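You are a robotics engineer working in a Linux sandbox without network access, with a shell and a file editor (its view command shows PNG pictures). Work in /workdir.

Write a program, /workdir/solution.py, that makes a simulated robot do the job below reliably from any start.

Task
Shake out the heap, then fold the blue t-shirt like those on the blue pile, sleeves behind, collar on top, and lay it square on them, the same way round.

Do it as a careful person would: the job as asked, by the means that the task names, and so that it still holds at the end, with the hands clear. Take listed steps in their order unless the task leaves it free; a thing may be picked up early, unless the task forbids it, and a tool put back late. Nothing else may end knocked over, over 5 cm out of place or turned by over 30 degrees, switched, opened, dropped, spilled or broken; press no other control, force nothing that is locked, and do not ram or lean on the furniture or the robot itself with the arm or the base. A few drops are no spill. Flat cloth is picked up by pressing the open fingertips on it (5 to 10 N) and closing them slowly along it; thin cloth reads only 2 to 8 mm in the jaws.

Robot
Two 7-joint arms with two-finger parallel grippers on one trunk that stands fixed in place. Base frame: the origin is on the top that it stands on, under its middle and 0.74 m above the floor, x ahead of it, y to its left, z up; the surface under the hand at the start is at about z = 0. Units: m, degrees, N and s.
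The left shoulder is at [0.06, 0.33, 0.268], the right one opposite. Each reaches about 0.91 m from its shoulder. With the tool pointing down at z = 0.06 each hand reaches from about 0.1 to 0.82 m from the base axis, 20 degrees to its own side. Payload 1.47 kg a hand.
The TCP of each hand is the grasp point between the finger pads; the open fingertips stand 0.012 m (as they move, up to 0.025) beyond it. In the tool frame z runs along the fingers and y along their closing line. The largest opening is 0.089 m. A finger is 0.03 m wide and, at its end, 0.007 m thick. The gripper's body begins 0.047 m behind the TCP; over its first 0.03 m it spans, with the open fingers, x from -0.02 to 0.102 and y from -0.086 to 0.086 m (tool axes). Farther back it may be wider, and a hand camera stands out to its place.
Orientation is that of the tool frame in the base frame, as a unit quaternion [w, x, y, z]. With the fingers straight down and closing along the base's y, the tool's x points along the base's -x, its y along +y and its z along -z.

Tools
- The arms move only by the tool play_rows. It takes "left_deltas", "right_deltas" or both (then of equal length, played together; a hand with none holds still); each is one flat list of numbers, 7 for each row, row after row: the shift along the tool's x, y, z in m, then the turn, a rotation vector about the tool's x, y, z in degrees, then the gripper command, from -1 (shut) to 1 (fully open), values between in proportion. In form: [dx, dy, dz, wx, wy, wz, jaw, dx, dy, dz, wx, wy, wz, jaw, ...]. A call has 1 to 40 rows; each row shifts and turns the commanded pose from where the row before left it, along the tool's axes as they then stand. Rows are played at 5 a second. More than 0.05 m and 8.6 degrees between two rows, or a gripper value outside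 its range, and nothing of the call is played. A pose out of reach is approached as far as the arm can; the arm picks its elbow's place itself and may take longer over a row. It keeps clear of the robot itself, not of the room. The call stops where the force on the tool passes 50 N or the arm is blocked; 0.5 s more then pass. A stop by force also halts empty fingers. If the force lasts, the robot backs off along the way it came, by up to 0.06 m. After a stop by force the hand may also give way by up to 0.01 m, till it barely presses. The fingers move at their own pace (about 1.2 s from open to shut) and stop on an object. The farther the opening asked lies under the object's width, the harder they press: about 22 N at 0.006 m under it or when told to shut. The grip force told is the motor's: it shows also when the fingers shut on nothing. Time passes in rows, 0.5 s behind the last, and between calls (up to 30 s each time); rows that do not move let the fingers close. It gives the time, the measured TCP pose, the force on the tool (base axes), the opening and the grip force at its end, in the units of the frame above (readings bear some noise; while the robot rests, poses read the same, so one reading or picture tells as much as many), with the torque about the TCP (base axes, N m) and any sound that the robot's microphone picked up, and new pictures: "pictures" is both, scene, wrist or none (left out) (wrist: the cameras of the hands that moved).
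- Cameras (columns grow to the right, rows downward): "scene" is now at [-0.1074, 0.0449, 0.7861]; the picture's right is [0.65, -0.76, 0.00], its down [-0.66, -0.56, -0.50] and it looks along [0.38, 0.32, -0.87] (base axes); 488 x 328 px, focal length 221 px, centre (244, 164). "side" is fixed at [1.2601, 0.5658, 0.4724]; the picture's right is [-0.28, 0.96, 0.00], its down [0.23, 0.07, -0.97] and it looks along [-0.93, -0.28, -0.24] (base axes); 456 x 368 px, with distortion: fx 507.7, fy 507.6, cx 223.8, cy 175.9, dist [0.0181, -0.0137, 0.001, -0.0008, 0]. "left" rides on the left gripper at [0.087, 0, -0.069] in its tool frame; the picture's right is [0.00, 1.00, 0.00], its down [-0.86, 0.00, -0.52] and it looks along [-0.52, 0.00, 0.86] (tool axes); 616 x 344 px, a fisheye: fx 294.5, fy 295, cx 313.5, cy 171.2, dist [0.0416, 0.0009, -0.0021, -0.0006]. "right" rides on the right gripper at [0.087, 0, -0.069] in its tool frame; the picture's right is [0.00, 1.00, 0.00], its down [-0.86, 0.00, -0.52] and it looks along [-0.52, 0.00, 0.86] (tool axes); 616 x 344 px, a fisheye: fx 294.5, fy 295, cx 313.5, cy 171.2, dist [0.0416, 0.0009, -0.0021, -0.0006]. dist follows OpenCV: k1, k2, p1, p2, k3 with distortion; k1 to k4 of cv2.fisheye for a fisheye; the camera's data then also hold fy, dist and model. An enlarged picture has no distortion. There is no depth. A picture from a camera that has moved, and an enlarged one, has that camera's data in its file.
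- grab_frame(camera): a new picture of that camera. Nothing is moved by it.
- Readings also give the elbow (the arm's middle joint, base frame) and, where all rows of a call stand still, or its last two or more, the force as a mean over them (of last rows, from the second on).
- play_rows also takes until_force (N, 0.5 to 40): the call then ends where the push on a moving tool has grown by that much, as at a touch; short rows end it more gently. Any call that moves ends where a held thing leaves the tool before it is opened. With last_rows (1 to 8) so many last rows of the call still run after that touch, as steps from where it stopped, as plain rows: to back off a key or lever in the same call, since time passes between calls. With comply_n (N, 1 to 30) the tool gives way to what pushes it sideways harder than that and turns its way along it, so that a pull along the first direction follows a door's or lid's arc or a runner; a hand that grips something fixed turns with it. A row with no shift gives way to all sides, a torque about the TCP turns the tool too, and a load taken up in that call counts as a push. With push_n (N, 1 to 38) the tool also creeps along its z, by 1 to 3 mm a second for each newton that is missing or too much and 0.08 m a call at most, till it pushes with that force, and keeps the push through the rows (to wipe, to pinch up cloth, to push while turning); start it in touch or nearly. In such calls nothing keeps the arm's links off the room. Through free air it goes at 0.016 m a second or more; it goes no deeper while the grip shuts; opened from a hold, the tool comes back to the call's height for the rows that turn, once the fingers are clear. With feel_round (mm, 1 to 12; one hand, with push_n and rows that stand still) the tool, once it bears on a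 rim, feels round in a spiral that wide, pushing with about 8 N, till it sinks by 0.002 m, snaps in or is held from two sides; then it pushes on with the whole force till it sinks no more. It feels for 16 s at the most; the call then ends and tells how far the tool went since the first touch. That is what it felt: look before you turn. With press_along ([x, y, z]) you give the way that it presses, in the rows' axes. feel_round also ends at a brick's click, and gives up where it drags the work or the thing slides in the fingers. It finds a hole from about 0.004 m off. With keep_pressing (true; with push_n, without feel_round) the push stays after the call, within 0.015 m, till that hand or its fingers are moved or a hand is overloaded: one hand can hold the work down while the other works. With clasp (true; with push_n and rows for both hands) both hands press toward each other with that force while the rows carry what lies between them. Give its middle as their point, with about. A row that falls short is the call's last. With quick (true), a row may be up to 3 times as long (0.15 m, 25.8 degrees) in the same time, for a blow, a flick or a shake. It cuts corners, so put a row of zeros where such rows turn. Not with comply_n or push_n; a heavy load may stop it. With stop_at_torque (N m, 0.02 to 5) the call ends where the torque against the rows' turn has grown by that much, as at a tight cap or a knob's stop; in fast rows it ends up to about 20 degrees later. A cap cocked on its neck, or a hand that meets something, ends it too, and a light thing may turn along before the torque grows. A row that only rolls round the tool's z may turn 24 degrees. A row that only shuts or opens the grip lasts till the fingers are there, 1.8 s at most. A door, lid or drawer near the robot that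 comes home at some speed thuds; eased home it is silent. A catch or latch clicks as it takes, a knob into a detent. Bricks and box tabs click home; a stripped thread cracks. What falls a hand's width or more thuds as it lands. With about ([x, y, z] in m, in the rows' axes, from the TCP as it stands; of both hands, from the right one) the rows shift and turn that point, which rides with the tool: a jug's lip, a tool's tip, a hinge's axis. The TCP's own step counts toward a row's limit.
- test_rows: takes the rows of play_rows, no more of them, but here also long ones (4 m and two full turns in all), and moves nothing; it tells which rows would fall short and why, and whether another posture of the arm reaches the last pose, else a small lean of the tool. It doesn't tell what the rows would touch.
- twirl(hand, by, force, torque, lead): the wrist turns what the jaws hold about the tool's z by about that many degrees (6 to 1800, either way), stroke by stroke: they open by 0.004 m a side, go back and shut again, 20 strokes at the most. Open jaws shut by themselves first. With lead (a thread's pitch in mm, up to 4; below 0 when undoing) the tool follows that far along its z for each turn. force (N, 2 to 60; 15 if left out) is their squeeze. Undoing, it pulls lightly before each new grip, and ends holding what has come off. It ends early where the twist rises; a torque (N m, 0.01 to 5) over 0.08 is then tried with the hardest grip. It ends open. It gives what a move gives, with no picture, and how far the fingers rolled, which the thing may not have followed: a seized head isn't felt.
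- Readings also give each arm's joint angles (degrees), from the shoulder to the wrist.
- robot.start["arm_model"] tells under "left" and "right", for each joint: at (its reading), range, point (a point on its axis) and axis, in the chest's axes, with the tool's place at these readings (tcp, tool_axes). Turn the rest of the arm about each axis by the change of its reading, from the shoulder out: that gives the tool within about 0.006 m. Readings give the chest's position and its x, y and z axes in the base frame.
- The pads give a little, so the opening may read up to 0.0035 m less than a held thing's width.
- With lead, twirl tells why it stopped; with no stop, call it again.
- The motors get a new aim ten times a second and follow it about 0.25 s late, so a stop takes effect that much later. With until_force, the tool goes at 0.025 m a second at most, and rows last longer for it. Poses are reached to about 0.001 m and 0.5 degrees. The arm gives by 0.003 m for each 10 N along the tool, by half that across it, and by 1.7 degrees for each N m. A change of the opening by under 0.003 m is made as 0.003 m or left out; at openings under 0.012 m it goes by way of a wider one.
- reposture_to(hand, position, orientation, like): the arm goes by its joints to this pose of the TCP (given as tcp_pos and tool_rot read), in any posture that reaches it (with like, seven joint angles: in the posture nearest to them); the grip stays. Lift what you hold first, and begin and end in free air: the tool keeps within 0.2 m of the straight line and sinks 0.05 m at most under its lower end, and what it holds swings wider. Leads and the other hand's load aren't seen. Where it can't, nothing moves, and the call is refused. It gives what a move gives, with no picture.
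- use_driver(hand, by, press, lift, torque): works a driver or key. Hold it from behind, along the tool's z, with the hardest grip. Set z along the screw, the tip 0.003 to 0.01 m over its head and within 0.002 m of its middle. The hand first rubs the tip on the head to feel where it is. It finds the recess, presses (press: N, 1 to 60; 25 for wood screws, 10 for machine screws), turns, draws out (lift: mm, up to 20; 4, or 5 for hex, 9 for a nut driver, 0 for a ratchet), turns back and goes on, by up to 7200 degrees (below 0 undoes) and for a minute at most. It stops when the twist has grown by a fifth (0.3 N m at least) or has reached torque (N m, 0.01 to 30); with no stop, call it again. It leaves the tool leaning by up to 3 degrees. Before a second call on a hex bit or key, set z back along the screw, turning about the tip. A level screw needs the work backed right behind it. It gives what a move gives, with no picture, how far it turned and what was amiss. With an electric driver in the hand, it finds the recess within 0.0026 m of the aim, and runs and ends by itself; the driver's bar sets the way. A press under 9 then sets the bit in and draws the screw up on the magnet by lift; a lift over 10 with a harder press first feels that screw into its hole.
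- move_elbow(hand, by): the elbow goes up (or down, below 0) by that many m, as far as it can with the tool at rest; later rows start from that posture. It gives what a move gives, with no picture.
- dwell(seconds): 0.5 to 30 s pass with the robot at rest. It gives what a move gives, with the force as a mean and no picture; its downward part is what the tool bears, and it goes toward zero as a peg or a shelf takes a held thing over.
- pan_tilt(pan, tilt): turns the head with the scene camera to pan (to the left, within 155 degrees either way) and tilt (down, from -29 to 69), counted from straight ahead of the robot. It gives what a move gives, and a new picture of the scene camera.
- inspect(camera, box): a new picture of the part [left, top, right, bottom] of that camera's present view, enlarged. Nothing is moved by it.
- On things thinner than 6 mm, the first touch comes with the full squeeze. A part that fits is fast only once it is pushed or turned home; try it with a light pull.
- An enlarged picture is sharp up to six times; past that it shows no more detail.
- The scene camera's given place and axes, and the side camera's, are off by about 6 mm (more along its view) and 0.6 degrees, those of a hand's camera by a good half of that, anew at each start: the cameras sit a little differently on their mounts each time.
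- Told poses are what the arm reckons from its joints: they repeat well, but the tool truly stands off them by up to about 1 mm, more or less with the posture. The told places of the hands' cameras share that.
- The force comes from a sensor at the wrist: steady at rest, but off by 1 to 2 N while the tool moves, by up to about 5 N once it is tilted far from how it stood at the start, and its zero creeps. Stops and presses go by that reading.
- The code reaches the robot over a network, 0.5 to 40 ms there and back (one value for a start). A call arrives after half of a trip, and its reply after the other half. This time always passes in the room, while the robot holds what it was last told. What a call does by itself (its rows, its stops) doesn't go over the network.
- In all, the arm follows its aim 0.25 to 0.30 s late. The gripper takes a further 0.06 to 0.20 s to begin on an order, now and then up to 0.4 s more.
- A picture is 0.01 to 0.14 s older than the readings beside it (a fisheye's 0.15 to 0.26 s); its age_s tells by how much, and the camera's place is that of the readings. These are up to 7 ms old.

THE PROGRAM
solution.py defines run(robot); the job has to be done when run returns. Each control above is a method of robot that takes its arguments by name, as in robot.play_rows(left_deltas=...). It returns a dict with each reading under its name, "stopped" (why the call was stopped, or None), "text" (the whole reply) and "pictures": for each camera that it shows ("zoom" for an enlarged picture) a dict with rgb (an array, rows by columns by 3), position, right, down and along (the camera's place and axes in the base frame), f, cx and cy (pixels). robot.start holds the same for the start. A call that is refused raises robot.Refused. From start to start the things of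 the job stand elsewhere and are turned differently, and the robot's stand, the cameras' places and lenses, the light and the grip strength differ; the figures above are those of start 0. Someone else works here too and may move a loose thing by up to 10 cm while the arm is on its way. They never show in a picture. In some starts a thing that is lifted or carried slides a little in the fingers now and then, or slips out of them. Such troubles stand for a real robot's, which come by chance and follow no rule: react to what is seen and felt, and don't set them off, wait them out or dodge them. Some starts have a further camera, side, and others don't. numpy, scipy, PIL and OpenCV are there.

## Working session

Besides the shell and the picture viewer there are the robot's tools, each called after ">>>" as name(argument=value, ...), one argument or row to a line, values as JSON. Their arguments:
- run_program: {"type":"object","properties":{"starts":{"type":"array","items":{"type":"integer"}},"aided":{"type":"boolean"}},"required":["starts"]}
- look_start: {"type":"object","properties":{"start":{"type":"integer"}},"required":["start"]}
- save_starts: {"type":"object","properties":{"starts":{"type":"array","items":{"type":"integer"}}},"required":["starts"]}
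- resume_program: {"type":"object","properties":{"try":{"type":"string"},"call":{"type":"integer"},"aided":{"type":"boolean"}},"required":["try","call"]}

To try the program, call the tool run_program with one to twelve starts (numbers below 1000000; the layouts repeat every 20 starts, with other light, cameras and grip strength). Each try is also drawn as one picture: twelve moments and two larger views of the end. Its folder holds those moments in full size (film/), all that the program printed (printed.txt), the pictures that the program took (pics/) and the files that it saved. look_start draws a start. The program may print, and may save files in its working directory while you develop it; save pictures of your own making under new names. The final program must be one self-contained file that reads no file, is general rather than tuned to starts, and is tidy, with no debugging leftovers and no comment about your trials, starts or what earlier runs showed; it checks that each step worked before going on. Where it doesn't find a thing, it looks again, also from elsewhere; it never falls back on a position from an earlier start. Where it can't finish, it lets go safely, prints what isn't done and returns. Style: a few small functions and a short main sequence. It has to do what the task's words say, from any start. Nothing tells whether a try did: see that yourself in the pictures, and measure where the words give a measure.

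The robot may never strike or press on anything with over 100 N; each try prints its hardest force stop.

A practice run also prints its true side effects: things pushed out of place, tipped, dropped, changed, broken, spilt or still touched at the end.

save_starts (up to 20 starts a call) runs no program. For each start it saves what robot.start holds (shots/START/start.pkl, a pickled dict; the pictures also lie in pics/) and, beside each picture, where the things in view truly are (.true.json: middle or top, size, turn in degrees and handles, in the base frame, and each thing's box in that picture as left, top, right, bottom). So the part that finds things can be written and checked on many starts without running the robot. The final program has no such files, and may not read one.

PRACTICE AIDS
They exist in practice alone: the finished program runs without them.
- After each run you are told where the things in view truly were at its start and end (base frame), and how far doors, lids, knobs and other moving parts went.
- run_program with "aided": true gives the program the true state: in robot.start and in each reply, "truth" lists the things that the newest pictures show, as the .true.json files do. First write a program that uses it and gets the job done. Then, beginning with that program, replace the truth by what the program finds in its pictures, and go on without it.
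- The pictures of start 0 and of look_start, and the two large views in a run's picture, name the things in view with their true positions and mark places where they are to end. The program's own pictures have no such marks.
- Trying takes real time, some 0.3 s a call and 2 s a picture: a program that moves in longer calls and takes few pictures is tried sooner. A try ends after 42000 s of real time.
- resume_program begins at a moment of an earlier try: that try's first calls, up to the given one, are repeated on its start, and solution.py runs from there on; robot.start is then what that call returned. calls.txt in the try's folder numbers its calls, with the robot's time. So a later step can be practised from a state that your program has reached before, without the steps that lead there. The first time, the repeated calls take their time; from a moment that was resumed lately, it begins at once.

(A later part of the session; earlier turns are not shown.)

```bash
cd /workdir; cat src/d_fold.py; cat src/y_var.py; cat src/z_dbg.py; cat src/build.sh
```

```text
# ---------------------------------------------------------------- folding

def collar(points, middle):
    """The point between the collar's two tips, at the far end of the shirt near y = middle."""
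    ys = middle + np.arange(-0.11, 0.111, 0.002)
    outline = np.array([points[abs(points[:, 1] - y) < 0.003, 0].max(initial=0) for y in ys])
    tips = np.minimum(outline[:-70], outline[70:])
    best = np.argmax(ndimage.gaussian_filter1d(tips, 1.5))
    return np.array([(outline[best] + outline[best + 70]) / 2, ys[best + 35]])


def ends_of(points):
    """The middle of the fold and the middle of the collar."""
    inside = edge(points, points.mean(0), 180) + [0.04, 0]
    fold = edge(points, (edge(points, inside, 90) + edge(points, inside, -90)) / 2, 180)
    return fold, collar(points, fold[1])


def halve(rig, seen):
    """Lay the shirt face down from its hem, collar far, and carry the hem back over it to make the pile's length."""
    def shoulders(points):
        return np.mean([edge(points, np.array([0.4, y]), 0)[0] for y in (-0.16, 0.16)])

    def hem(x, z, rows):
        return level(span, x, z, y=top[1], yaw=45) | pause(rows)
    span = 0.95 * rig.span()
    points = trail(rig, span, depth=-seen.points[:, 1].min(), slack=0.31, rest=0.29, end=shoulders, leeway=0.008)
    top = collar(points, 0)
    fold, first = top[0] - rig.pile.length - 0.005, top[0] - 0.12
    carry(rig, HANDS, hem(fold - 0.01, 0.25, 1), hem(fold + 0.12, 0.15, 4), hem(first, 0.025, 5))
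    more = 2 * (fold - edge(lying(rig), np.array([0.4, top[1]]), 180)[0])
    carry(rig, HANDS, hem(first + np.clip(more, 0, 0.09), 0.012, 3))
    let_go(rig, HANDS, 0.045)
    park(rig)


def fold_side(rig, hand, fold, top):
    """Fold this hand's side of the shirt, with its sleeve, on to the back."""
    side, other = SIDE[hand], OTHER[hand]
    apart = {hand: 12, other: -10}

    def find(attempt):
        points = lying(rig)
        xs = {hand: edge(points, fold + [0, 0.19 * side], 180)[0] + 0.03, other: top[0] - 0.17}
        return {each: pose(each, [x, edge(points, np.array([x, 0]), 90 * side)[1] - 0.012 * side, 0], 0, (apart[each], 0), 0.04)
                for each, x in xs.items()}

    def over(each, angle):
        x, y, _ = grips[each].tip
        arm = np.interp(x, [fold[0], top[0]], [fold[1], top[1]]) + side * (rig.pile.width / 2 + 0.007) - y
        part = (1 - np.cos(angle)) / 2
        return pose(each, [x, y + 2 * arm * part, 0.024 * part + 0.6 * abs(arm) * np.sin(angle)], 0, (apart[each], 25 * side * part))
    grips = take(rig, find)
    carry(rig, HANDS, *[{each: over(each, angle) for each in HANDS} for angle in np.linspace(0, np.pi, 10)[1:]], step=0.04)
    let_go(rig, HANDS, 0.04)
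    park(rig)


def fold_sides(rig):
    fold, top = ends_of(lying(rig))
    confirm(abs(top[0] - fold[0] - rig.pile.length - 0.01) < 0.035, "the doubled shirt is not as long as the pile")
    for hand in "right", "left":
        fold_side(rig, hand, fold, top)


# ---------------------------------------------------------------- stacking

INSET = {"left": 0.035, "right": 0.035}


def take_packet(rig):
    """Take the folded shirt by its fold, through the flaps; tell its length and each hand's offset from its middle."""
    def find(attempt):
        points = lying(rig, 0.01)
        fold, top = ends_of(points)
        sides = {hand: edge(points, fold + [0.04, 0], 90 * SIDE[hand]) for hand in HANDS}
        confirm(abs(sides["left"][1] - sides["right"][1] - rig.pile.width) < 0.035, "the folded shirt is not as wide as the pile")
        packet.update(length=top[0] - fold[0], middle=fold[1])
        return {hand: pose(hand, [*(edge(points, side - [0, INSET[hand] * SIDE[hand]], 180) + [0.016, 0]), 0],
                           90 - 8 * SIDE[hand], (14, 0), 0.05) for hand, side in sides.items()}
    packet = {}
    take(rig, find)
    return packet["length"], {hand: rig.tip(hand)[1] - packet["middle"] for hand in HANDS}


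def lay_on_pile(rig):
    """Turn the folded shirt face up on to the pile: the collar lands first, the fold is carried on over it."""
    pile = rig.pile = view_stack(rig, PILE_HEIGHT)
    park(rig, ["left"])
    length, offsets = take_packet(rig)

    def at(centre, short, z, rows, back=0, aside=25):
        spots = {hand: centre + axes(pile.yaw) @ [length / 2 - 0.03 - short, offsets[hand] - 0.006 + 0.003 * SIDE[hand]] for hand in HANDS}
        leans = {"left": (-back, 0), "right": (0, aside)}
        return {hand: pose(hand, [*spots[hand], z], pile.yaw + 90, leans[hand]) for hand in HANDS} | pause(rows)
    carry(rig, HANDS, shifted(rig, HANDS, [0.02, 0, 0.08]), at(np.array([pile.centre[0], 0]), 0.09, length + 0.05, 7, aside=10), pause(2))
    carry(rig, HANDS, at(pile.centre, 0.13, length + 0.09, 10), at(pile.centre, 0.33, length + 0.075, 6), pause(1))
    carry(rig, HANDS, at(pile.centre, 0.34, length + 0.025, 2), at(pile.centre, 0.19, 0.27, 5, 0, 35),
          at(pile.centre, 0.06, 0.12, 5, 20, 40), at(pile.centre, 0, PILE_HEIGHT + 0.022, 4, 35, 40))
    let_go(rig, HANDS, 0.04)
    rig.move({"right": aloft("right", 0.45, 0, 0.3), "left": pose("left", [0.45, 0.55, 0.25], 45)})
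    park(rig, ["right"])


def smooth(rig):
    """Stroke the fold flat with the shut fingers."""
    def at(ahead, aside, z):
        spot = rig.pile.centre + axes(rig.pile.yaw) @ [ahead, aside]
        return {"left": pose("left", [*spot, PILE_HEIGHT + z], rig.pile.yaw + 90, (-20, 0), 0.0)}
    end = rig.pile.length / 2
    for aside in -0.1, 0, 0.1:
        rig.move(at(end - 0.1, aside, 0.08), at(end - 0.08, aside, 0.024) | pause(2), at(end + 0.01, aside, 0.02) | pause(5),
                 at(end, aside, 0.08))


def check(rig):
    """Make sure that the shirt lies on the pile, square, within its edges and reading the same way."""
    pile, now = rig.pile, view_stack(rig, PILE_HEIGHT + 0.012)
    park(rig, ["left"])
    beyond = abs((now.points - pile.centre) @ axes(pile.yaw)).max(0) - [pile.length / 2, pile.width / 2]
    confirm(beyond.max() < 0.03, "the shirt hangs over the pile's edge")
    confirm(np.linalg.norm(now.logo - pile.logo) < 0.05 and heading(now.way) @ heading(pile.way) > 0.9,
            "the shirt does not lie like those on the pile")


def fold_and_stack(rig):
    if rig.pile is None:
        get_ready(rig)
    halve(rig, shake_out(rig))
    fold_sides(rig)
    lay_on_pile(rig)
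    smooth(rig)
    check(rig)


def give_up(rig):
    """Set down on the table whatever is held, and take the hands away."""
    holding = [hand for hand in HANDS if rig.holds(hand)]
    if holding:
        rig.move(*[{hand: aloft(hand, 0.38, 0.1 * SIDE[hand], z) for hand in holding} for z in (0.6, 0.1)])
    let_go(rig, HANDS)
    park(rig)


def run(robot):
    rig = Rig(robot)
    for _ in range(6):
        try:
            return fold_and_stack(rig)
        except Miss as miss:
            print(f"Not done yet: {miss}.")
    try:
        give_up(rig)
    except Miss as miss:
        print(f"The hands are not clear: {miss}.")
    print("The blue t-shirt does not lie neatly folded on the blue pile.")

TRACE = "dangle spread take_packet trail swap_to_lowest swap_to_corners hangs_by_hem ends_of check get_ready pinch halve fold_sides far_edge"
CAP = 175
class Done(Exception): pass
_dangle, _smooth, _check, _confirm, _get_ready, _swap = dangle, smooth, check, confirm, get_ready, swap_to_lowest
def get_ready(rig):
    v = int(rig.robot.start["left_tcp_pos"][0] * 1e4 + 0.5) % 2
    INSET["right"] = (0.035, 0.022)[v]; log("VARIANT", v); _get_ready(rig); log("PILE", *rig.pile[1:], rig.camera_error)
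def dangle(rig, hand):
    if rig.now["time"] > CAP - 45: raise Done
    return _dangle(rig, hand)
def swap_to_lowest(rig, seen):
    if rig.now["time"] > CAP: raise Done
    return _swap(rig, seen)
def confirm(fact, otherwise):
    if not fact:
        who = sys._getframe(2).f_code.co_name if sys._getframe(1).f_code.co_name in ("carry", "find", "edge") else sys._getframe(1).f_code.co_name
        log("MISS", sys._getframe(1).f_code.co_name, who, otherwise, _S["rig"].now["time"], _S["rig"].width("left"), _S["rig"].width("right"))
        if " as the pile" in otherwise: return
    _confirm(fact, otherwise)
def extra(rig):
    rig.move(*bowed(rig, {"left": pose("left", [0.37, 0.52, 0.36], 0, (22, 0), OPENING), "right": pose("right", [0.45, 0.27, 0.05], 90, (0, 72), OPENING)}), pause(1)); rig.picture("left"); rig.picture("right")
    log("TOP", str(_S["truth"].get("blue t-shirt"))[40:200])
def smooth(rig):
    extra(rig); rig.move({'right': pose('right', [0.45, 0.2, 0.05], 90, (0, 72))}); _smooth(rig)
def check(rig):
    try: _check(rig)
    except Miss: pass
    rig.move({'right': pose('right', [0.45, 0.27, 0.05], 90, (0, 72))}, pause(1)); rig.picture("right")
    log("END", str(_S["truth"].get("blue t-shirt"))[40:200])

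import sys, time, pickle
_LOG = open("log.txt", "w"); _T0 = time.time(); _S = dict(k=0, truth={}, rig=None)
def _f(v):
    if isinstance(v, (float, np.floating)): return f"{v:.3f}"
    if isinstance(v, np.ndarray): return str(np.round(v.astype(float), 3).tolist()).replace(" ", "") if v.size <= 6 else None
    if isinstance(v, (bool, int, str, np.integer, np.bool_)): return str(v)[:140]
    if isinstance(v, dict): parts = [_f(x) for x in v.values()]
    elif isinstance(v, (tuple, list)): parts = [_f(x) for x in v]
    else: return None
    return None if None in parts or not 0 < len(parts) < 9 else "(" + ",".join(parts) + ")"
def log(*a): print(*[_f(v) or "_" for v in a], file=_LOG, flush=True)
_call, _picture, _move = Rig.call, Rig.picture, Rig.move
def call(self, name, **k):
    _S["rig"] = self; reply = _call(self, name, **k)
    for t in reply.get("truth") or []:
        if t["name"] != "folded blue t-shirt" or t["centre"][2] > 0.02: _S["truth"][t["name"]] = t
    return reply
def picture(self, camera="scene", box=None):
    pic = _picture(self, camera, box); _S["k"] += 1; f = sys._getframe(1); names = []
    while f and len(names) < 2:
        if not f.f_code.co_name.startswith(("<", "_")): names.append(f.f_code.co_name)
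        f = f.f_back
    tag = names[1] if names[0] in ("lying", "hanging") else names[0]
    pickle.dump(dict(pic=pic, truth=_S["truth"], last={k: v for k, v in self.now.items() if k not in ("pictures", "text")}), open(f"s{_S['k']:03d}_{tag}.pkl", "wb"))
    t = _S["truth"].get("blue t-shirt")
    print(f"  snap {_S['k']} {tag} t={self.now['time']}", *(["neck", t["neck"], "top", t["top_z"]] if t else []), file=_LOG, flush=True)
    return pic
def move(self, *legs, **k):
    t0 = self.now["time"]; tr = self.track(legs, k.get("step", 0.08), k.get("turn", 18) if k.get("step", 0.08) > 0.045 else 8); who = sys._getframe(1).f_code.co_name
    try: _move(self, *legs, **k)
    except Miss as e:
        log("  STOP", who, str(e), *[x for h in tr for x in (h, self.tip(h), str(np.round(self.now[h + "_joint angles"]).astype(int).tolist()))]); raise
    n = len(next(iter(tr.values()))); dt = self.now["time"] - t0
    if "until_force" not in k and "push_n" not in k:
        for h, t in tr.items():
            e = np.linalg.norm(t[-1].tip - self.tip(h))
            if e > 0.008: log("  short", who, h, e, t[-1].tip, str(np.round(self.now[h + "_joint angles"]).astype(int).tolist()))
    if dt > n * 0.2 + 2.0: log("  slow", who, n, "rows", dt)
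    for h in tr:
        if abs(self.now[h + "_joint angles"][2]) > 100: log("  flipped", who, h, str(np.round(self.now[h + "_joint angles"]).astype(int).tolist()))
Rig.call, Rig.picture, Rig.move = call, picture, move
TRACE = globals().get("TRACE", "")
def _profile(frame, event, arg):
    if event == "return" and frame.f_globals is globals() and frame.f_code.co_name in TRACE.split():
        rig = _S["rig"]; items = [f"{k}={_f(v)}" for k, v in frame.f_locals.items() if _f(v)]
        print(f"{frame.f_code.co_name} t={rig.now['time']} w={rig.width('left')},{rig.width('right')} ->{_f(arg)}", *items, file=_LOG, flush=True)
_run = run
def run(robot):
    sys.setprofile(_profile)
    try: _run(robot)
    except (Miss, Done) as e: log("ABORT", str(e), _S["rig"].now["time"])
    finally: sys.setprofile(None); log("wall", time.time() - _T0)
#!/bin/bash
# build.sh [final]
cd /workdir/src
if [ "$1" = final ]; then cat a_rig.py b_see.py c_unfold.py d_fold.py > ../solution.py
else cat a_rig.py b_see.py c_unfold.py d_fold.py y_var.py z_dbg.py > ../solution.py; fi
```

```bash
cd /workdir; cat src_019/c_unfold.py; ls runs | tail -40; ls dev
```

```text
# ---------------------------------------------------------------- shaking out

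# How the shirt hangs between both hands: "sleeves", "diagonal", "side" or None; y and z of its
# lowest point and of its two lower corners; whether the print faces the robot.
Hold = namedtuple("Hold", "kind span depth lowest corners printed")


def tip_grip(hand, points, toward):
    """A grip just inside the tip of the cloth that points that way."""
    tip = farthest(points, heading(toward))
    inward = bearing(points[np.linalg.norm(points - tip, axis=1) < 0.05].mean(0) - tip)
    easy = bearing(tip - SHOULDER[hand][:2]) - 10 * SIDE[hand]
    return {hand: pose(hand, [*(tip + 0.018 * heading(inward)), 0], easy + (inward - easy + 90) % 180 - 90, width=0.055)}


def take_tip(rig, hand, toward):
    def find(attempt):
        points = lying(rig)
        confirm(len(points) > 200, "no tip of the shirt lies on the table")
        return tip_grip(hand, points, toward)
    take(rig, find)


def take_any(rig):
    """Get the shirt into one hand, from the table or else from the pile, and tell which hand."""
    def find(attempt):
        points = lying(rig)
        if len(points) < 200:
            spot = rig.pile.centre + 0.06 * attempt * heading(rig.pile.yaw)
            return {"left": pose("left", [*spot, PILE_HEIGHT + 0.01], 0, width=0.06)}
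        toward = (205, 250, 160)[attempt]
        return tip_grip("right" if farthest(points, heading(toward))[1] > -0.05 else "left", points, toward)

    for hand in HANDS:
        if rig.holds(hand):
            return hand
    rig.move(jaws(HANDS, 0.06), step=0.04)
    if any(np.linalg.norm(rig.tip(hand) - parked(hand).tip) > 0.02 for hand in HANDS):
        let_go(rig, HANDS, 0.06)
        for hand in HANDS:
            rest_posture(rig, hand)
    return next(iter(take(rig, find)))


def dangle(rig, hand):
    """Shake the shirt in this hand alone and tell how long it then hangs."""
    other = OTHER[hand]
    if rig.asked[other] == 0:
        rig.move(jaws([other], 0.06), step=0.04)
    rise = {each: shifted(rig, [each], [0, 0, 0.1])[each] for each in HANDS if rig.tip(each)[2] < 0.15}
    carry(rig, [hand], rise, {hand: aloft(hand, 0.375, 0, max(0.42, rig.tip(hand)[2])), other: parked(other)},
          {hand: aloft(hand, 0.39, -0.1 * SIDE[hand], 0.835)})
    shake(rig, [hand], 2)
    return rig.tip(hand)[2] - hanging(rig, [hand])[0][:, 1].min()


def pass_to_lowest(rig, hand, length):
    """Trail the lowest tip on to the table and take it with the other hand."""
    side, end = SIDE[hand], max(0.07, length - 0.35)
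    carry(rig, [hand], {hand: aloft(hand, 0.38, -0.17 * side, length + 0.02)},
          {hand: aloft(hand, 0.39, 0.05 * side, (length + 2 * end) / 3)}, {hand: aloft(hand, 0.40, 0.28 * side, end)}, step=0.065)
    take_tip(rig, OTHER[hand], -90 * side)


def kind_of_hold(span, depth, lowest, corners):
    hem = corners["left"] - corners["right"]
    if 0.5 < span < 0.66 and 0.36 < depth < 0.54 and hem[0] > 0.37 and abs(hem[1]) < 0.08:
        return "sleeves"
    if span > 0.62 and 0.345 < depth < 0.48 and abs(lowest[0]) > 0.06:
        return "diagonal"
    return "side" if 0.35 < span < 0.52 and depth > 0.56 else None


def spread(rig, guess):
    """Draw the shirt taut between the hands, shake it, and see how it hangs."""
    low = [hand for hand in HANDS if rig.tip(hand)[2] < 0.1]
    carry(rig, HANDS, shifted(rig, low, [0, 0, 0.1]), abreast(0.42, guess - 0.10, 0.71))
    carry(rig, HANDS, abreast(0.42, guess + 0.14, 0.71), step=0.005, until_force=3)
    carry(rig, HANDS, abreast(0.42, 0.93 * rig.span(), 0.71))
    shake(rig, HANDS, 1)
    points, printed = hanging(rig, HANDS)
    lowest = farthest(points, [0, -1])
    corners = {hand: farthest(points, [0.6 * SIDE[hand], -1]) for hand in HANDS}
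    depth = 0.71 - lowest[1]
    return Hold(kind_of_hold(rig.span(), depth, lowest, corners), rig.span(), depth, lowest, corners, printed)


def swap_to_lowest(rig, hand, hold):
    """Trail the lowest tip on to the table and change this hand's grip to it."""
    end = max(0.08, hold.depth - 0.34)
    carry(rig, HANDS, abreast(0.31, hold.span, hold.depth + 0.03), abreast(0.43, hold.span, (hold.depth + end) * 0.45),
          abreast(0.56, hold.span, end), {hand: aloft(hand, 0.53, 0.26 * SIDE[hand], 0.05)}, step=0.06)
    rig.move(jaws([hand], 0.06), step=0.04)
    rig.move(shifted(rig, [hand], [0, 0, 0.1]), {hand: parked(hand)})
    take_tip(rig, hand, 180 - 15 * np.sign(hold.lowest[0]))


def work_to_sleeves(rig, guess):
    """Change grips until the shirt hangs by its sleeves with its back to the robot.

    Held by a hem corner and a sleeve, it hangs with the other sleeve lowest. If the print shows, the hand at the hem
    takes that sleeve; if not, the hand at the sleeve does, which turns the shirt round.
    """
    hem_hand, turned = None, False
    for _ in range(4):
        hold = spread(rig, guess)
        if hold.kind == "sleeves":
            return hold if turned or hold.printed else None
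        if hold.kind == "diagonal":
            hem_hand = "left" if hold.lowest[0] > 0 else "right"
        if hold.kind is None or hem_hand is None:
            return None
        turned = hold.printed or hold.kind == "side"
        swap_to_lowest(rig, hem_hand if turned else OTHER[hem_hand], hold)
        guess = 0.6 if turned else 0.44
    return None


def shake_out(rig):
    """Shake the shirt and pass it from tip to tip until it hangs open by its sleeves."""
    hand = take_any(rig)
    for _ in range(10):
        length = dangle(rig, hand)
        pass_to_lowest(rig, hand, length)
        hand = OTHER[hand]
        hold = length > 0.62 and work_to_sleeves(rig, length)
        if hold:
            return hold
    raise Miss("the shirt does not hang open")
014_start0
015_start0
016_start0
017_start0
018_start0
018_start1
018_start12
018_start16
018_start19
018_start2
018_start21
018_start3
018_start30
018_start5
018_start7
018_start8
019_start40
019_start41
019_start42
019_start43
019_start44
019_start45
019_start46
019_start47
019_start48
019_start49
019_start50
019_start52
020_start62
020_start63
020_start64
020_start65
020_start67
020_start68
020_start69
020_start70
020_start72
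020_start73
020_start76
020_start79
e1.py
e10.py
e11.py
e2.py
e3.py
e4.py
e6.py
e7.py
e8.py
e9.py
fold.py
half.py
kin.py
lib0.py
lib1.py
mock.py
mont.py
orth.py
packet.py
sheet.py
story.py
summ.py
t10.py
t11.py
t12.py
t13.py
t14.py
t15.py
t16.py
t17.py
t18.py
t7.py
t8.py
t9.py
unf.py
vis.py
walls.py
```

```bash
cd /workdir; cat dev/t16.py; cat dev/story.py; cat dev/t18.py; cat dev/t17.py; cat dev/t14.py
```

```text
import sys,pickle,os,glob,numpy as np,cv2
sys.path.insert(0,'/workdir/dev'); import mock, t17
os.chdir('/tmp')
G={}; exec(open('/workdir/solution.py').read(),G); S=pickle.load(open('/workdir/shots/0/start.pkl','rb'))
F=lambda p:glob.glob('/workdir/runs/'+p+'*')[0]; L=lambda p:pickle.load(open(F(p),'rb'))['pic']
PILE=np.array(eval(sys.argv[1])) if len(sys.argv)>1 else None
tri=lambda x,y:[(x,y),(0.25,y+0.2),(0.25,y-0.2)]; body=[(0.56,0.235),(0.56,-0.23),(0.2,-0.23),(0.2,0.235)]
top=lambda c,n:[(n,0.23),(c-0.25,0.23),(c-0.14,0.3),(c,0.07),(c-0.025,0),(c,-0.07),(c-0.14,-0.3),(c-0.25,-0.23),(n,-0.23)]
seq=iter(['018_start0/s002','018_start0/s005','018_start0/s003','007_start0/s001',[(0.39,0.0),(0.3,-0.25),(0.5,-0.25)],
 tri(0.53,0.1),tri(0.53,0.1),tri(0.5,-0.05),tri(0.5,-0.05),body,body,top(0.64,0.2),top(0.6,0.2),top(0.6,0.215),
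 '014_start0/s008','014_start0/s008','014_start0/s010','018_start0/s003','014_start0/s012','018_start0/s003']+['018_start0/s003']*50)
def pics(m):
    k=next(seq); return L(k) if isinstance(k,str) else mock.synth([k],L('014_start0/s006'))
hs=iter([('019_start40/s005',['right']),*[('019_start'+k,['left','right']) for k in('40/s007','40/s009',os.environ.get('TOP','40/s011'),'44/s011')]])
h0=G['hanging']
def hanging(rig,hands):
    f,hands=next(hs); r=t17.rig_of(F(f)); r.pile=t17.pile; r.table_edge=0.6; return h0(r,hands)
G['hanging']=hanging
class M(mock.Mock):
    def pan_tilt(s,pan,tilt): return s.out(pictures={'scene':L('018_start0/s001')})
    def play_rows(s,**k):
        f=sys._getframe(1); names=[]
        while f: names.append(f.f_code.co_name); f=f.f_back
        import io,contextlib; b=io.StringIO()
        if 'until_force' in k: k={**k,'left_deltas':k['left_deltas'][:7*11],'right_deltas':k['right_deltas'][:7*11]}
        with contextlib.redirect_stdout(b): o=super().play_rows(**k)
        if b.getvalue(): print([n for n in names if n not in('call','move','carry','<module>','run','fold_and_stack','play_rows')][:2],b.getvalue().strip())
        return o
G['seen_tip']=lambda rig,p,h:rig.tip(h)
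if PILE is not None:
    s0=G['stack_in']; G['stack_in']=lambda p,h:(lambda s:s._replace(centre=PILE[:2],yaw=PILE[2],points=s.points+PILE[:2]-s.centre))(s0(p,h))
def confirm(f,o):
    if not f: print('   CONFIRM FAILED',o)
G['confirm']=confirm
m=M(S,pics); G['run'](m); print(m.t,m.n); print(''.join(l[:200].rstrip()+'\n' for l in open('log.txt') if not l.startswith(('  snap','pinch','  short spread'))))
import sys,re
for d in sys.argv[1:]:
    out=[]
    for l in open(d+'/log.txt'):
        w=l.split(); t=re.search(r't=(\d+)',l); wd=re.search(r'w=([\d.]+),([\d.]+)',l); g=lambda k:(re.search(' '+k+r'=(\S+)',l) or [0,'?'])[1]
        ws=wd and '%d/%d'%(float(wd[1])*1000+.5,float(wd[2])*1000+.5)
        if w[0]=='dangle' and 'other=' in l: out.append(f"D{w[4][5].upper()}{w[3][3:6]}")
        elif w[0]=='pinch' and 'True' not in w[3]: out.append('X'+ws)
        elif w[0]=='trail': out.append(f"[{g('span')[1:4]} d{g('depth')[1:4]} n{g('_')} e{g('excess')}]")
        elif w[0]=='swap_to_lowest' and 'at_top' in l: out.append(f"low{g('hand')[0].upper()}{'' if g('hand')==g('at_top') else '*'}")
        elif w[0]=='swap_to_corners': out.append('corners')
        elif w[0]=='MISS': out.append(f'MISS({w[2]}:{" ".join(w[5:9])}@{w[-3][:3]})')
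        elif w[0] in('STOP','flipped') or w[0]=='short' and float(w[3])>0.012: out.append(f'{w[0]}({" ".join(w[1:4])})')
        elif w[0]=='halve': out.append('HALVE@'+t[1]+' more'+g('more'))
        elif w[0] in('fold_sides','take_packet') or w[0]=='check' and 'beyond' in l: out.append(w[0][:6].upper()+'@'+t[1]+(g('beyond') if w[0]=='check' else ''))
        elif w[0] in ('wall','ABORT'): out.append(l.strip()[:12])
    print(d.split('start')[-1],' '.join(out))
import sys; sys.path.insert(0,'/workdir/dev'); from t17 import *
for f in sys.argv[1:]:
    r=rig_of(f); r.pile=pile; r.table_edge=0.6; s=hanging(r,HANDS)
    k='HEM' if hangs_by_hem(s) else 'TOP' if hangs_by_top(s) else ''
    if k or role(r).count('T')==2: print(f[5:-11].replace('_start','_'),role(r),k)
import sys,glob,re
sys.path.insert(0,'/workdir/dev'); from t14 import *
pile=stack_in(rig_of('/workdir/runs/018_start0/s003_main.pkl').S['pic'],0.035)
def sil(r):
    picture, grip = r.picture(), np.mean([r.tip(h) for h in HANDS], axis=0)
    wall = np.insert(WALL, 0, grip[0], axis=-1); rays = wall - picture["position"]
    behind = wall - rays * (wall[..., 2:] - 0.03) / np.minimum(rays[..., 2:], -1e-6)
    on_pile = (behind[..., :2] > pile.points.min(0) - 0.03).all(-1) & (behind[..., 0] < 0.6)
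    colours = sample(picture, wall); blue=is_blue(colours)
    shirt = cloth(blue & ~on_pile, np.linalg.norm(WALL - grip[1:] + [0, 0.2], axis=-1) < 0.15)
    return colours,blue,shirt,grip
def role(r):
    t=r.S['truth']['blue t-shirt']; P=np.array(t['own_corners']+[t['neck']]); o=[]
    for h in HANDS:
        d=np.linalg.norm(P-r.tip(h),axis=1); k=np.argmin(d[:4]); o.append(['H0','H1','T2','T3'][k]+'%02d'%(d[k]*100))
    return ' '.join(o)
if __name__=='__main__':
  for f in sorted(glob.glob('/workdir/runs/0[01][79]_*/*spread.pkl')+glob.glob('/workdir/runs/01[012]_*/*hemhold.pkl')):
    r=rig_of(f); colours,blue,shirt,grip=sil(r); P=WALL[shirt]-grip[1:]
    low=farthest(P,[0,-1]); c={h:farthest(P,[0.6*SIDE[h],-1]) for h in HANDS}; hem=c['left']-c['right']; w=np.linalg.norm(hem)
    uv=(P-c['right'])@axes(bearing(hem)); band=(uv[:,1]>0)&(uv[:,1]<0.2); ins=band&(uv[:,0]>0)&(uv[:,0]<w)
    fill=ins.sum()*16e-6/(w*0.2+1e-9); out=(band&~ins).sum()*16e-6/(w*0.2+1e-9); below=(uv[:,1]<0).sum()*16e-6/(w+1e-9)
    row=P[abs(P[:,1]+0.2)<0.04,0]
    inner=ndimage.binary_erosion(shirt,iterations=3); red=colours[...,1].astype(float); base=np.median(red[shirt])
    holes=inner&~blue; lab,n=ndimage.label(holes)
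    print(f[14:-4].replace('_start','_').replace('/s','/')[:11].ljust(11),role(r),'sp%.2f d%.2f ly%5.2f|w%.2f t%4.0f f%.2f o%.2f b%.3f|cy%6.3f r%6.3f|h%3d n%d l%3d'%(r.span(),-low[1],low[0],w,bearing(hem),fill,out,below,P[:,0].mean(),row.mean(),holes.sum(),n,(inner&is_lime(colours)).sum()))
import sys,pickle,glob,numpy as np
sys.path.insert(0,'/workdir/dev')
exec(''.join(open(f'/workdir/src/{n}.py').read() for n in('a_rig','b_see','c_unfold','d_fold')))
class R:
    def __init__(s,last): s.start=last
def rig_of(f):
    S=pickle.load(open(f,'rb')); r=Rig(R(S['last'])); r.picture=lambda *a,**k:S['pic']; r.S=S; return r
r3=lambda v:np.round(v,3).tolist()
if __name__=='__main__':
  for d in sorted(glob.glob('/workdir/runs/018_*')):
    r=rig_of(d+'/s003_main.pkl'); t=r.S['truth']['folded blue t-shirt']; s=stack_in(r.S['pic'],0.035)
    print(d[-7:],r3(s.centre-t['centre'][:2]),round(s.yaw-t['yaw']+90,1),r3([s.length,s.width]),r3((s.logo-s.centre)@axes(s.yaw)),round((s.way-s.yaw)%360,1),r3(far_edge(rig_of(d+'/s005_main.pkl').S['pic'])))
  for f in sorted(glob.glob('/workdir/runs/007_*/*spread.pkl')):
    r=rig_of(f); r.pile=s; r.table_edge=0.6; z=r.tip('left')[2]
    points,printed=hanging(r,HANDS); lowest=farthest(points,[0,-1]); corners={h:farthest(points,[0.6*SIDE[h],-1]) for h in HANDS}
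    blue=is_blue(sample(r.S['pic'],np.insert(WALL,0,r.tip('left')[0],axis=-1))); m=np.zeros(blue.shape,bool); m[tuple(np.round((points-WALL[0,0])/0.004).astype(int).T)]=1
    span=(r.now['left_tcp_pos'][1]-r.now['right_tcp_pos'][1])/0.93
    print(f[18:-11],kind_of_hold(span,z-lowest[1],lowest,corners),r3([span,r.span(),z-lowest[1],lowest[0]]),r3(corners['left']-corners['right']),(m&~blue).sum())
```

```bash
cd /workdir; python dev/story.py runs/020_*; echo; python dev/t17.py 2>&1 | tail -50
```

```text
62 DR.29 DL.71 [.70 d.40 n0 e-0.066] lowL short(carry left 0.585) short(carry right 0.592) [.46 d.69 n1 e-0.230] STOP(pinch stopped in) X55/4 lowL DR.81 [.70 d.35 n0 e-0.034] lowL ABORT _ 176. wall 5714.87
63 X60/32 DR.42 DL.61 DR.65 [.66 d.41 n0 e-0.094] lowR [.50 d.67 n0 e-0.164] lowR flipped(carry left [124,) [.71 d.46 n0 e-0.156] flipped(let_go left [124,) flipped(let_go left [127,) flipped(park left [93,) STOP(pinch stopped in) X55/4 lowL* ABORT _ 178. wall 5624.96
64 DR.31 DL.64 [.64 d.35 n0 e-0.048] lowR [.38 d.65 n0 e-0.132] lowR* [.64 d.40 n0 e-0.230] short(pinch right 0.155) X4/0 short(let_go right 0.072) short(park right 0.013) short(pinch right 0.157) X4/0 short(let_go right 0.076) STOP(pinch stopped in) X4/55 lowR ABORT _ 166. wall 5502.08
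65 DR.44 DL.53 DR.61 [.59 d.42 n0 e-0.057] lowL [.52 d.61 n0 e-0.149] lowL* [.61 d.48 n0 e-0.159] short(pinch left 0.024) X0/5 STOP(let_go stopped in) lowL ABORT _ 178. wall 5881.45
67 DR.45 DL.63 [.57 d.33 n0 e-0.012] lowR [.55 d.58 n0 e-0.208] lowL* flipped(carry left [134,) [.65 d.55 n0 e-0.188] corners MISS(shake_out:does not hang open@149) ABORT _ 149. wall 5197.15
68 DR.31 DL.61 DR.64 [.66 d.40 n0 e-0.130] short(pinch right 0.112) X4/0 short(let_go right 0.048) flipped(park right [110,) short(pinch right 0.112) X4/0 short(let_go right 0.109) flipped(park right [112,) short(pinch right 0.111) X4/0 short(let_go right 0.110) flipped(park right [113,) lowR ABORT _ 146. wall 4595.48
69 DR.36 DL.66 [.62 d.25 n0 e-0.046] lowR [.49 d.67 n0 e-0.168] lowR* flipped(carry right [111,) [.69 d.44 n0 e-0.130] lowR short(carry right 0.015) flipped(carry right [147,) [.48 d.66 n0 e-0.188] lowL* [.63 d.57 n0 e-0.208] corners MISS(shake_out:does not hang open@211) ABORT _ 211. wall 6350.47
70 DR.79 short(carry left 0.015) [.63 d.43 n0 e-0.123] corners MISS(shake_out:does not hang open@79.) DL.83 flipped(carry left [125,) [.72 d.42 n0 e-0.113] lowR flipped(carry left [130,) flipped(carry left [122,) flipped(carry left [122,) flipped(carry left [123,) short(carry left 0.659) short(carry right 0.656) flipped(carry right [168,) STOP(carry stopped in) [.49 d.71 n1 e0.135] lowL* ABORT _ 141. wall 4380.67
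72 DR.83 [.69 d.39 n0 e-0.046] lowR [.45 d.66 n0 e-0.136] lowR* [.68 d.41 n0 e-0.142] short(pinch right 0.108) X5/0 short(let_go right 0.084) short(pinch right 0.108) X5/0 short(let_go right 0.095) short(pinch right 0.104) X5/0 short(let_go right 0.089) lowR ABORT _ 149. wall 5041.01
73 DR.36 DL.61 DR.73 [.64 d.41 n0 e-0.100] short(pinch left 0.104) X0/5 short(let_go left 0.109) short(pinch left 0.106) X0/5 short(let_go left 0.110) short(pinch left 0.105) X0/5 short(let_go left 0.110) lowL ABORT _ 130. wall 4675.58
76 DR.30 DL.70 [.71 d.38 n0 e-0.056] lowR* [.63 d.51 n0 e-0.160] corners flipped(carry left [139,) flipped(carry right [138,) [.40 d.65 n4 e0.012] HALVE@146 more? ABORT _ 146. wall 4831.79
79 X60/33 short(pinch right 0.013) DR.43 DL.82 [.69 d.36 n0 e-0.089] lowR [.39 d.63 n4 e0.012] HALVE@127 more? DL.78 flipped(carry right [123,) [.74 d.44 n0 e-0.107] flipped(let_go right [123,) flipped(let_go right [124,) flipped(park right [90,) lowR flipped(carry right [142,) flipped(carry right [124,) flipped(carry right [124,) flipped(carry right [124,) ABORT _ 187. wall 5660.63

019_41/013_ H101 T302 sp0.68 d0.41 ly 0.13|w0.30 t  -6 f0.97 o0.32 b0.007|cy-0.007 r-0.033|h247 n1 l  0
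019_41/017_ H102 T300 sp0.68 d0.40 ly 0.09|w0.30 t -14 f0.99 o0.37 b0.007|cy-0.028 r-0.050|h225 n1 l  0
019_41/019_ H101 T204 sp0.38 d0.62 ly-0.12|w0.13 t -16 f1.00 o0.55 b0.007|cy-0.059 r-0.043|h  0 n0 l  0
019_41/021_ T309 T205 sp0.50 d0.55 ly 0.14|w0.43 t -10 f0.99 o0.05 b0.000|cy-0.015 r-0.018|h  0 n0 l  0
019_42/009_ T200 H011 sp0.62 d0.35 ly-0.26|w0.32 t   4 f0.98 o0.40 b0.005|cy-0.041 r-0.033|h622 n1 l221
019_42/011_ T200 T301 sp0.63 d0.47 ly 0.17|w0.42 t  -4 f0.97 o0.05 b0.000|cy-0.028 r-0.032|h  0 n0 l  0
019_42/021_ T300 H101 sp0.68 d0.48 ly 0.12|w0.33 t   2 f0.98 o0.19 b0.007|cy 0.070 r 0.087|h 17 n3 l  0
019_42/023_ T300 T229 sp0.37 d0.65 ly-0.04|w0.35 t  15 f0.84 o0.12 b0.003|cy 0.016 r 0.005|h563 n2 l221
019_43/009_ H001 T201 sp0.72 d0.40 ly 0.08|w0.32 t -18 f1.00 o0.36 b0.005|cy-0.032 r-0.050|h  0 n0 l  0
019_43/011_ H001 T303 sp0.43 d0.63 ly-0.04|w0.10 t -22 f0.99 o1.72 b0.003|cy-0.047 r-0.036|h472 n3 l219
019_43/013_ T214 T302 sp0.48 d0.63 ly 0.16|w0.42 t -18 f0.95 o0.12 b0.000|cy 0.001 r 0.018|h  0 n0 l  0
019_43/015_ H105 T302 sp0.63 d0.43 ly 0.13|w0.29 t  -2 f0.98 o0.24 b0.003|cy-0.020 r-0.035|h369 n2 l 77
019_43/019_ H100 T302 sp0.68 d0.33 ly 0.02|w0.01 t  18 f1.02 o17.72 b0.001|cy 0.017 r 0.016|h  0 n0 l  0
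019_44/009_ H101 T319 sp0.65 d0.44 ly 0.10|w0.51 t -28 f0.90 o0.06 b0.001|cy-0.001 r-0.026|h  0 n0 l  0
019_44/011_ H101 H000 sp0.46 d0.71 ly-0.06|w0.34 t  21 f0.93 o0.18 b0.000|cy 0.007 r 0.002|h615 n3 l158
019_44/013_ T313 H000 sp0.50 d0.63 ly 0.27|w0.50 t -26 f0.67 o0.14 b0.002|cy 0.048 r 0.024|h  0 n0 l  0
019_44/015_ T200 H000 sp0.69 d0.47 ly-0.11|w0.18 t  10 f0.99 o0.83 b0.008|cy 0.029 r 0.033|h230 n2 l  0
019_44/019_ T201 H000 sp0.75 d0.45 ly-0.10|w0.32 t  14 f0.98 o0.32 b0.007|cy 0.045 r 0.065|h228 n3 l  9
019_44/021_ T303 H000 sp0.44 d0.64 ly 0.18|w0.50 t -24 f0.84 o0.11 b0.004|cy 0.026 r 0.012|h  0 n0 l  0
019_44/023_ T303 T211 sp0.49 d0.54 ly-0.06|w0.35 t   1 f1.00 o0.18 b0.015|cy 0.006 r-0.003|h  0 n0 l  0
019_45/009_ H001 T202 sp0.70 d0.40 ly 0.05|w0.32 t -22 f1.00 o0.39 b0.007|cy-0.038 r-0.049|h  0 n0 l  0
019_45/012_ H001 T202 sp0.69 d0.37 ly 0.06|w0.31 t -18 f1.00 o0.42 b0.009|cy-0.028 r-0.037|h  3 n1 l  0
019_45/014_ H001 H103 sp0.35 d0.62 ly-0.22|w0.00 t   0 f0.00 o12992000.00 b0.000|cy-0.102 r-0.092|h105 n4 l 50
019_45/016_ T202 H103 sp0.53 d0.68 ly 0.09|w0.04 t  10 f1.01 o3.98 b0.004|cy 0.046 r 0.029|h766 n7 l288
019_45/019_ T202 H003 sp0.74 d0.45 ly-0.14|w0.30 t  17 f0.96 o0.41 b0.014|cy 0.002 r 0.020|h415 n1 l 91
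019_45/021_ T202 T302 sp0.59 d0.47 ly 0.12|w0.43 t  -5 f0.94 o0.04 b0.000|cy-0.050 r-0.049|h  2 n2 l  0
019_46/009_ T201 H002 sp0.74 d0.44 ly-0.12|w0.31 t  17 f0.97 o0.38 b0.010|cy 0.024 r 0.045|h300 n4 l 48
019_46/011_ T201 T302 sp0.59 d0.44 ly 0.10|w0.40 t -10 f1.00 o0.09 b0.010|cy-0.051 r-0.058|h  0 n0 l  0
019_47/009_ H005 T214 sp0.60 d0.41 ly-0.02|w0.03 t  -8 f1.00 o7.22 b0.003|cy-0.035 r-0.063|h  0 n0 l  0
019_47/012_ H001 T214 sp0.69 d0.38 ly 0.03|w0.18 t -25 f1.00 o1.57 b0.001|cy-0.033 r-0.029|h  0 n0 l  0
019_47/015_ H001 T210 sp0.69 d0.38 ly-0.00|w0.27 t  -4 f0.99 o0.63 b0.025|cy-0.025 r-0.033|h  0 n0 l  0
019_47/020_ H003 T207 sp0.62 d0.32 ly 0.06|w0.37 t -14 f1.00 o0.25 b0.016|cy 0.003 r-0.009|h  0 n0 l  0
019_48/009_ H102 T315 sp0.68 d0.35 ly-0.00|w0.51 t -17 f0.95 o0.10 b0.014|cy-0.014 r-0.031|h  0 n0 l  0
019_48/012_ H102 T315 sp0.61 d0.33 ly 0.06|w0.53 t -14 f0.93 o0.07 b0.017|cy 0.014 r 0.016|h  0 n0 l  0
019_48/019_ H102 T315 sp0.60 d0.33 ly 0.04|w0.48 t -19 f0.90 o0.08 b0.023|cy 0.014 r 0.020|h  2 n1 l  0
019_49/009_ H001 T202 sp0.66 d0.38 ly 0.04|w0.32 t -21 f0.99 o0.31 b0.009|cy-0.052 r-0.074|h  0 n0 l  0
019_49/012_ H002 T202 sp0.64 d0.35 ly 0.09|w0.31 t -16 f1.00 o0.35 b0.009|cy-0.032 r-0.049|h  0 n0 l  0
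019_49/014_ H002 T303 sp0.37 d0.61 ly-0.04|w0.23 t -23 f0.97 o0.20 b0.009|cy-0.056 r-0.041|h519 n1 l210
019_49/016_ T215 T303 sp0.48 d0.63 ly 0.13|w0.37 t -17 f0.97 o0.16 b0.000|cy 0.005 r 0.017|h  0 n0 l  0
019_49/018_ H103 T302 sp0.69 d0.46 ly 0.09|w0.30 t -10 f0.99 o0.24 b0.006|cy-0.032 r-0.042|h245 n1 l  0
019_50/007_ H001 T202 sp0.71 d0.39 ly 0.11|w0.32 t -16 f0.97 o0.43 b0.011|cy-0.031 r-0.062|h  0 n0 l  0
019_50/009_ H001 T303 sp0.39 d0.63 ly-0.06|w0.04 t -18 f0.97 o5.02 b0.003|cy-0.072 r-0.049|h613 n3 l249
019_50/011_ T213 T303 sp0.48 d0.61 ly 0.14|w0.39 t -15 f0.97 o0.14 b0.000|cy-0.000 r 0.015|h 32 n2 l  0
019_50/013_ H107 T303 sp0.63 d0.43 ly-0.04|w0.25 t  -6 f0.99 o0.48 b0.008|cy-0.028 r-0.043|h238 n6 l  0
019_50/016_ H107 T309 sp0.75 d0.41 ly 0.09|w0.29 t -22 f0.96 o0.68 b0.000|cy-0.004 r 0.005|h  0 n0 l  0
019_52/007_ H003 T202 sp0.70 d0.40 ly 0.11|w0.33 t -15 f0.97 o0.41 b0.012|cy-0.024 r-0.058|h  0 n0 l  0
019_52/009_ H003 T302 sp0.41 d0.63 ly-0.05|w0.11 t -20 f0.98 o1.32 b0.003|cy-0.047 r-0.031|h647 n1 l239
019_52/011_ T214 T302 sp0.48 d0.65 ly 0.18|w0.45 t -16 f0.94 o0.07 b0.001|cy 0.012 r 0.025|h  0 n0 l  0
019_52/013_ H110 T301 sp0.64 d0.45 ly 0.11|w0.27 t -11 f1.00 o0.43 b0.005|cy-0.015 r-0.033|h280 n1 l  0
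019_52/017_ H110 T308 sp0.70 d0.42 ly 0.08|w0.12 t -17 f0.96 o1.98 b0.003|cy-0.008 r-0.005|h  0 n0 l  0
```

```bash
cd /workdir; ls runs/020_start79 | head -50 | tr '\n' ' '; cut -c1-130 runs/020_start79/calls.txt | head -100; grep -n "def pinch" -A16 src_019/a_rig.py
```

```text
calls.txt film film.png log.txt pics printed.txt s001_calibrate.pkl s002_get_ready.pkl s003_view_stack.pkl s004_find.pkl s005_find.pkl s006_dangle.pkl s007_find.pkl s008_dangle.pkl s009_find.pkl s010_spread.pkl s011_trail.pkl s012_find.pkl s013_spread.pkl s014_trail.pkl s015_trail.pkl s016_trail.pkl s017_trail.pkl s018_trail.pkl s019_dangle.pkl s020_find.pkl s021_spread.pkl s022_trail.pkl s023_find.pkl s024_spread.pkl solution.py 1 4.5 s reposture_to
2 7.1 s reposture_to
3 8.2 s pan_tilt
4 10.3 s play_rows
5 10.3 s inspect
6 12.4 s play_rows
7 12.4 s inspect
8 13.7 s play_rows
9 13.7 s grab_frame
10 14.8 s play_rows
11 16.1 s play_rows
12 16.2 s inspect
13 20.1 s play_rows
14 22.5 s play_rows
15 24.6 s play_rows
16 25.8 s play_rows
17 28.8 s play_rows
18 28.8 s inspect
19 31.9 s play_rows
20 34.7 s play_rows
21 37.7 s play_rows
22 42.0 s play_rows
23 42.0 s grab_frame
24 46.4 s play_rows
25 46.4 s inspect
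26 49.2 s play_rows
27 55.3 s play_rows
28 56.9 s play_rows
29 60.0 s play_rows
30 63.5 s play_rows
31 63.5 s grab_frame
32 67.0 s play_rows
33 67.0 s inspect
34 70.0 s play_rows
35 73.0 s play_rows
36 76.1 s play_rows
37 77.8 s play_rows
38 78.5 s play_rows
39 80.5 s play_rows
40 80.5 s grab_frame
41 83.4 s play_rows
42 87.4 s play_rows
43 87.4 s inspect
44 89.2 s play_rows
45 90.3 s play_rows
46 92.5 s play_rows
47 92.5 s inspect
48 96.2 s play_rows
49 102.4 s play_rows
50 106.2 s play_rows
51 109.2 s play_rows
52 110.8 s play_rows
53 113.5 s play_rows
54 113.5 s grab_frame
55 116.8 s play_rows
56 120.2 s play_rows
57 120.2 s inspect
58 121.8 s play_rows
59 121.8 s inspect
60 123.9 s play_rows
61 123.9 s inspect
62 125.9 s play_rows
63 125.9 s inspect
64 127.9 s play_rows
65 127.9 s inspect
66 129.5 s play_rows
67 132.2 s play_rows
68 135.7 s play_rows
69 135.7 s grab_frame
70 139.4 s play_rows
71 139.4 s inspect
72 142.2 s play_rows
73 145.8 s play_rows
74 149.5 s play_rows
75 153.2 s play_rows
76 154.7 s play_rows
77 156.7 s play_rows
78 156.7 s grab_frame
79 159.1 s play_rows
80 162.8 s play_rows
81 162.8 s inspect
82 164.3 s play_rows
83 165.6 s play_rows
84 167.8 s play_rows
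85 167.8 s inspect
86 171.0 s play_rows
87 177.1 s play_rows
88 180.2 s play_rows
89 184.1 s play_rows
90 184.9 s play_rows
91 187.6 s play_rows
92 187.6 s grab_frame
214:def pinch(rig, grips):
215-    """Press the open fingertips on the cloth at these poses and close them along it."""
216-    def above(height):
217-        return {hand: grip._replace(tip=grip.tip + [0, 0, height]) for hand, grip in grips.items()}
218-    rig.move(*bowed(rig, above(0.10)), above(0.04) | pause(2), above(0.014) | pause(2), step=0.09)
219-    try:
220-        rig.move(pause(2), jaws(grips, 0) | pause(2), step=0.04, push_n=7)
221-    except Miss as stop:
222-        confirm("left the tool" in str(stop), str(stop))
223-        rig.move(jaws(grips, 0), step=0.04)
224-    return all(rig.holds(hand) for hand in grips)
225-
226-
227-def let_go(rig, hands, width=0.045):
228-    """Open, draw the fingers out of the cloth and rise."""
229-    rig.move(jaws(hands, width), step=0.04)
230-    drawn = {hand: reaching(hand, rig.tip(hand) - rig.rot(hand).apply([0, 0, 0.04]), rig.rot(hand)) for hand in hands}
```

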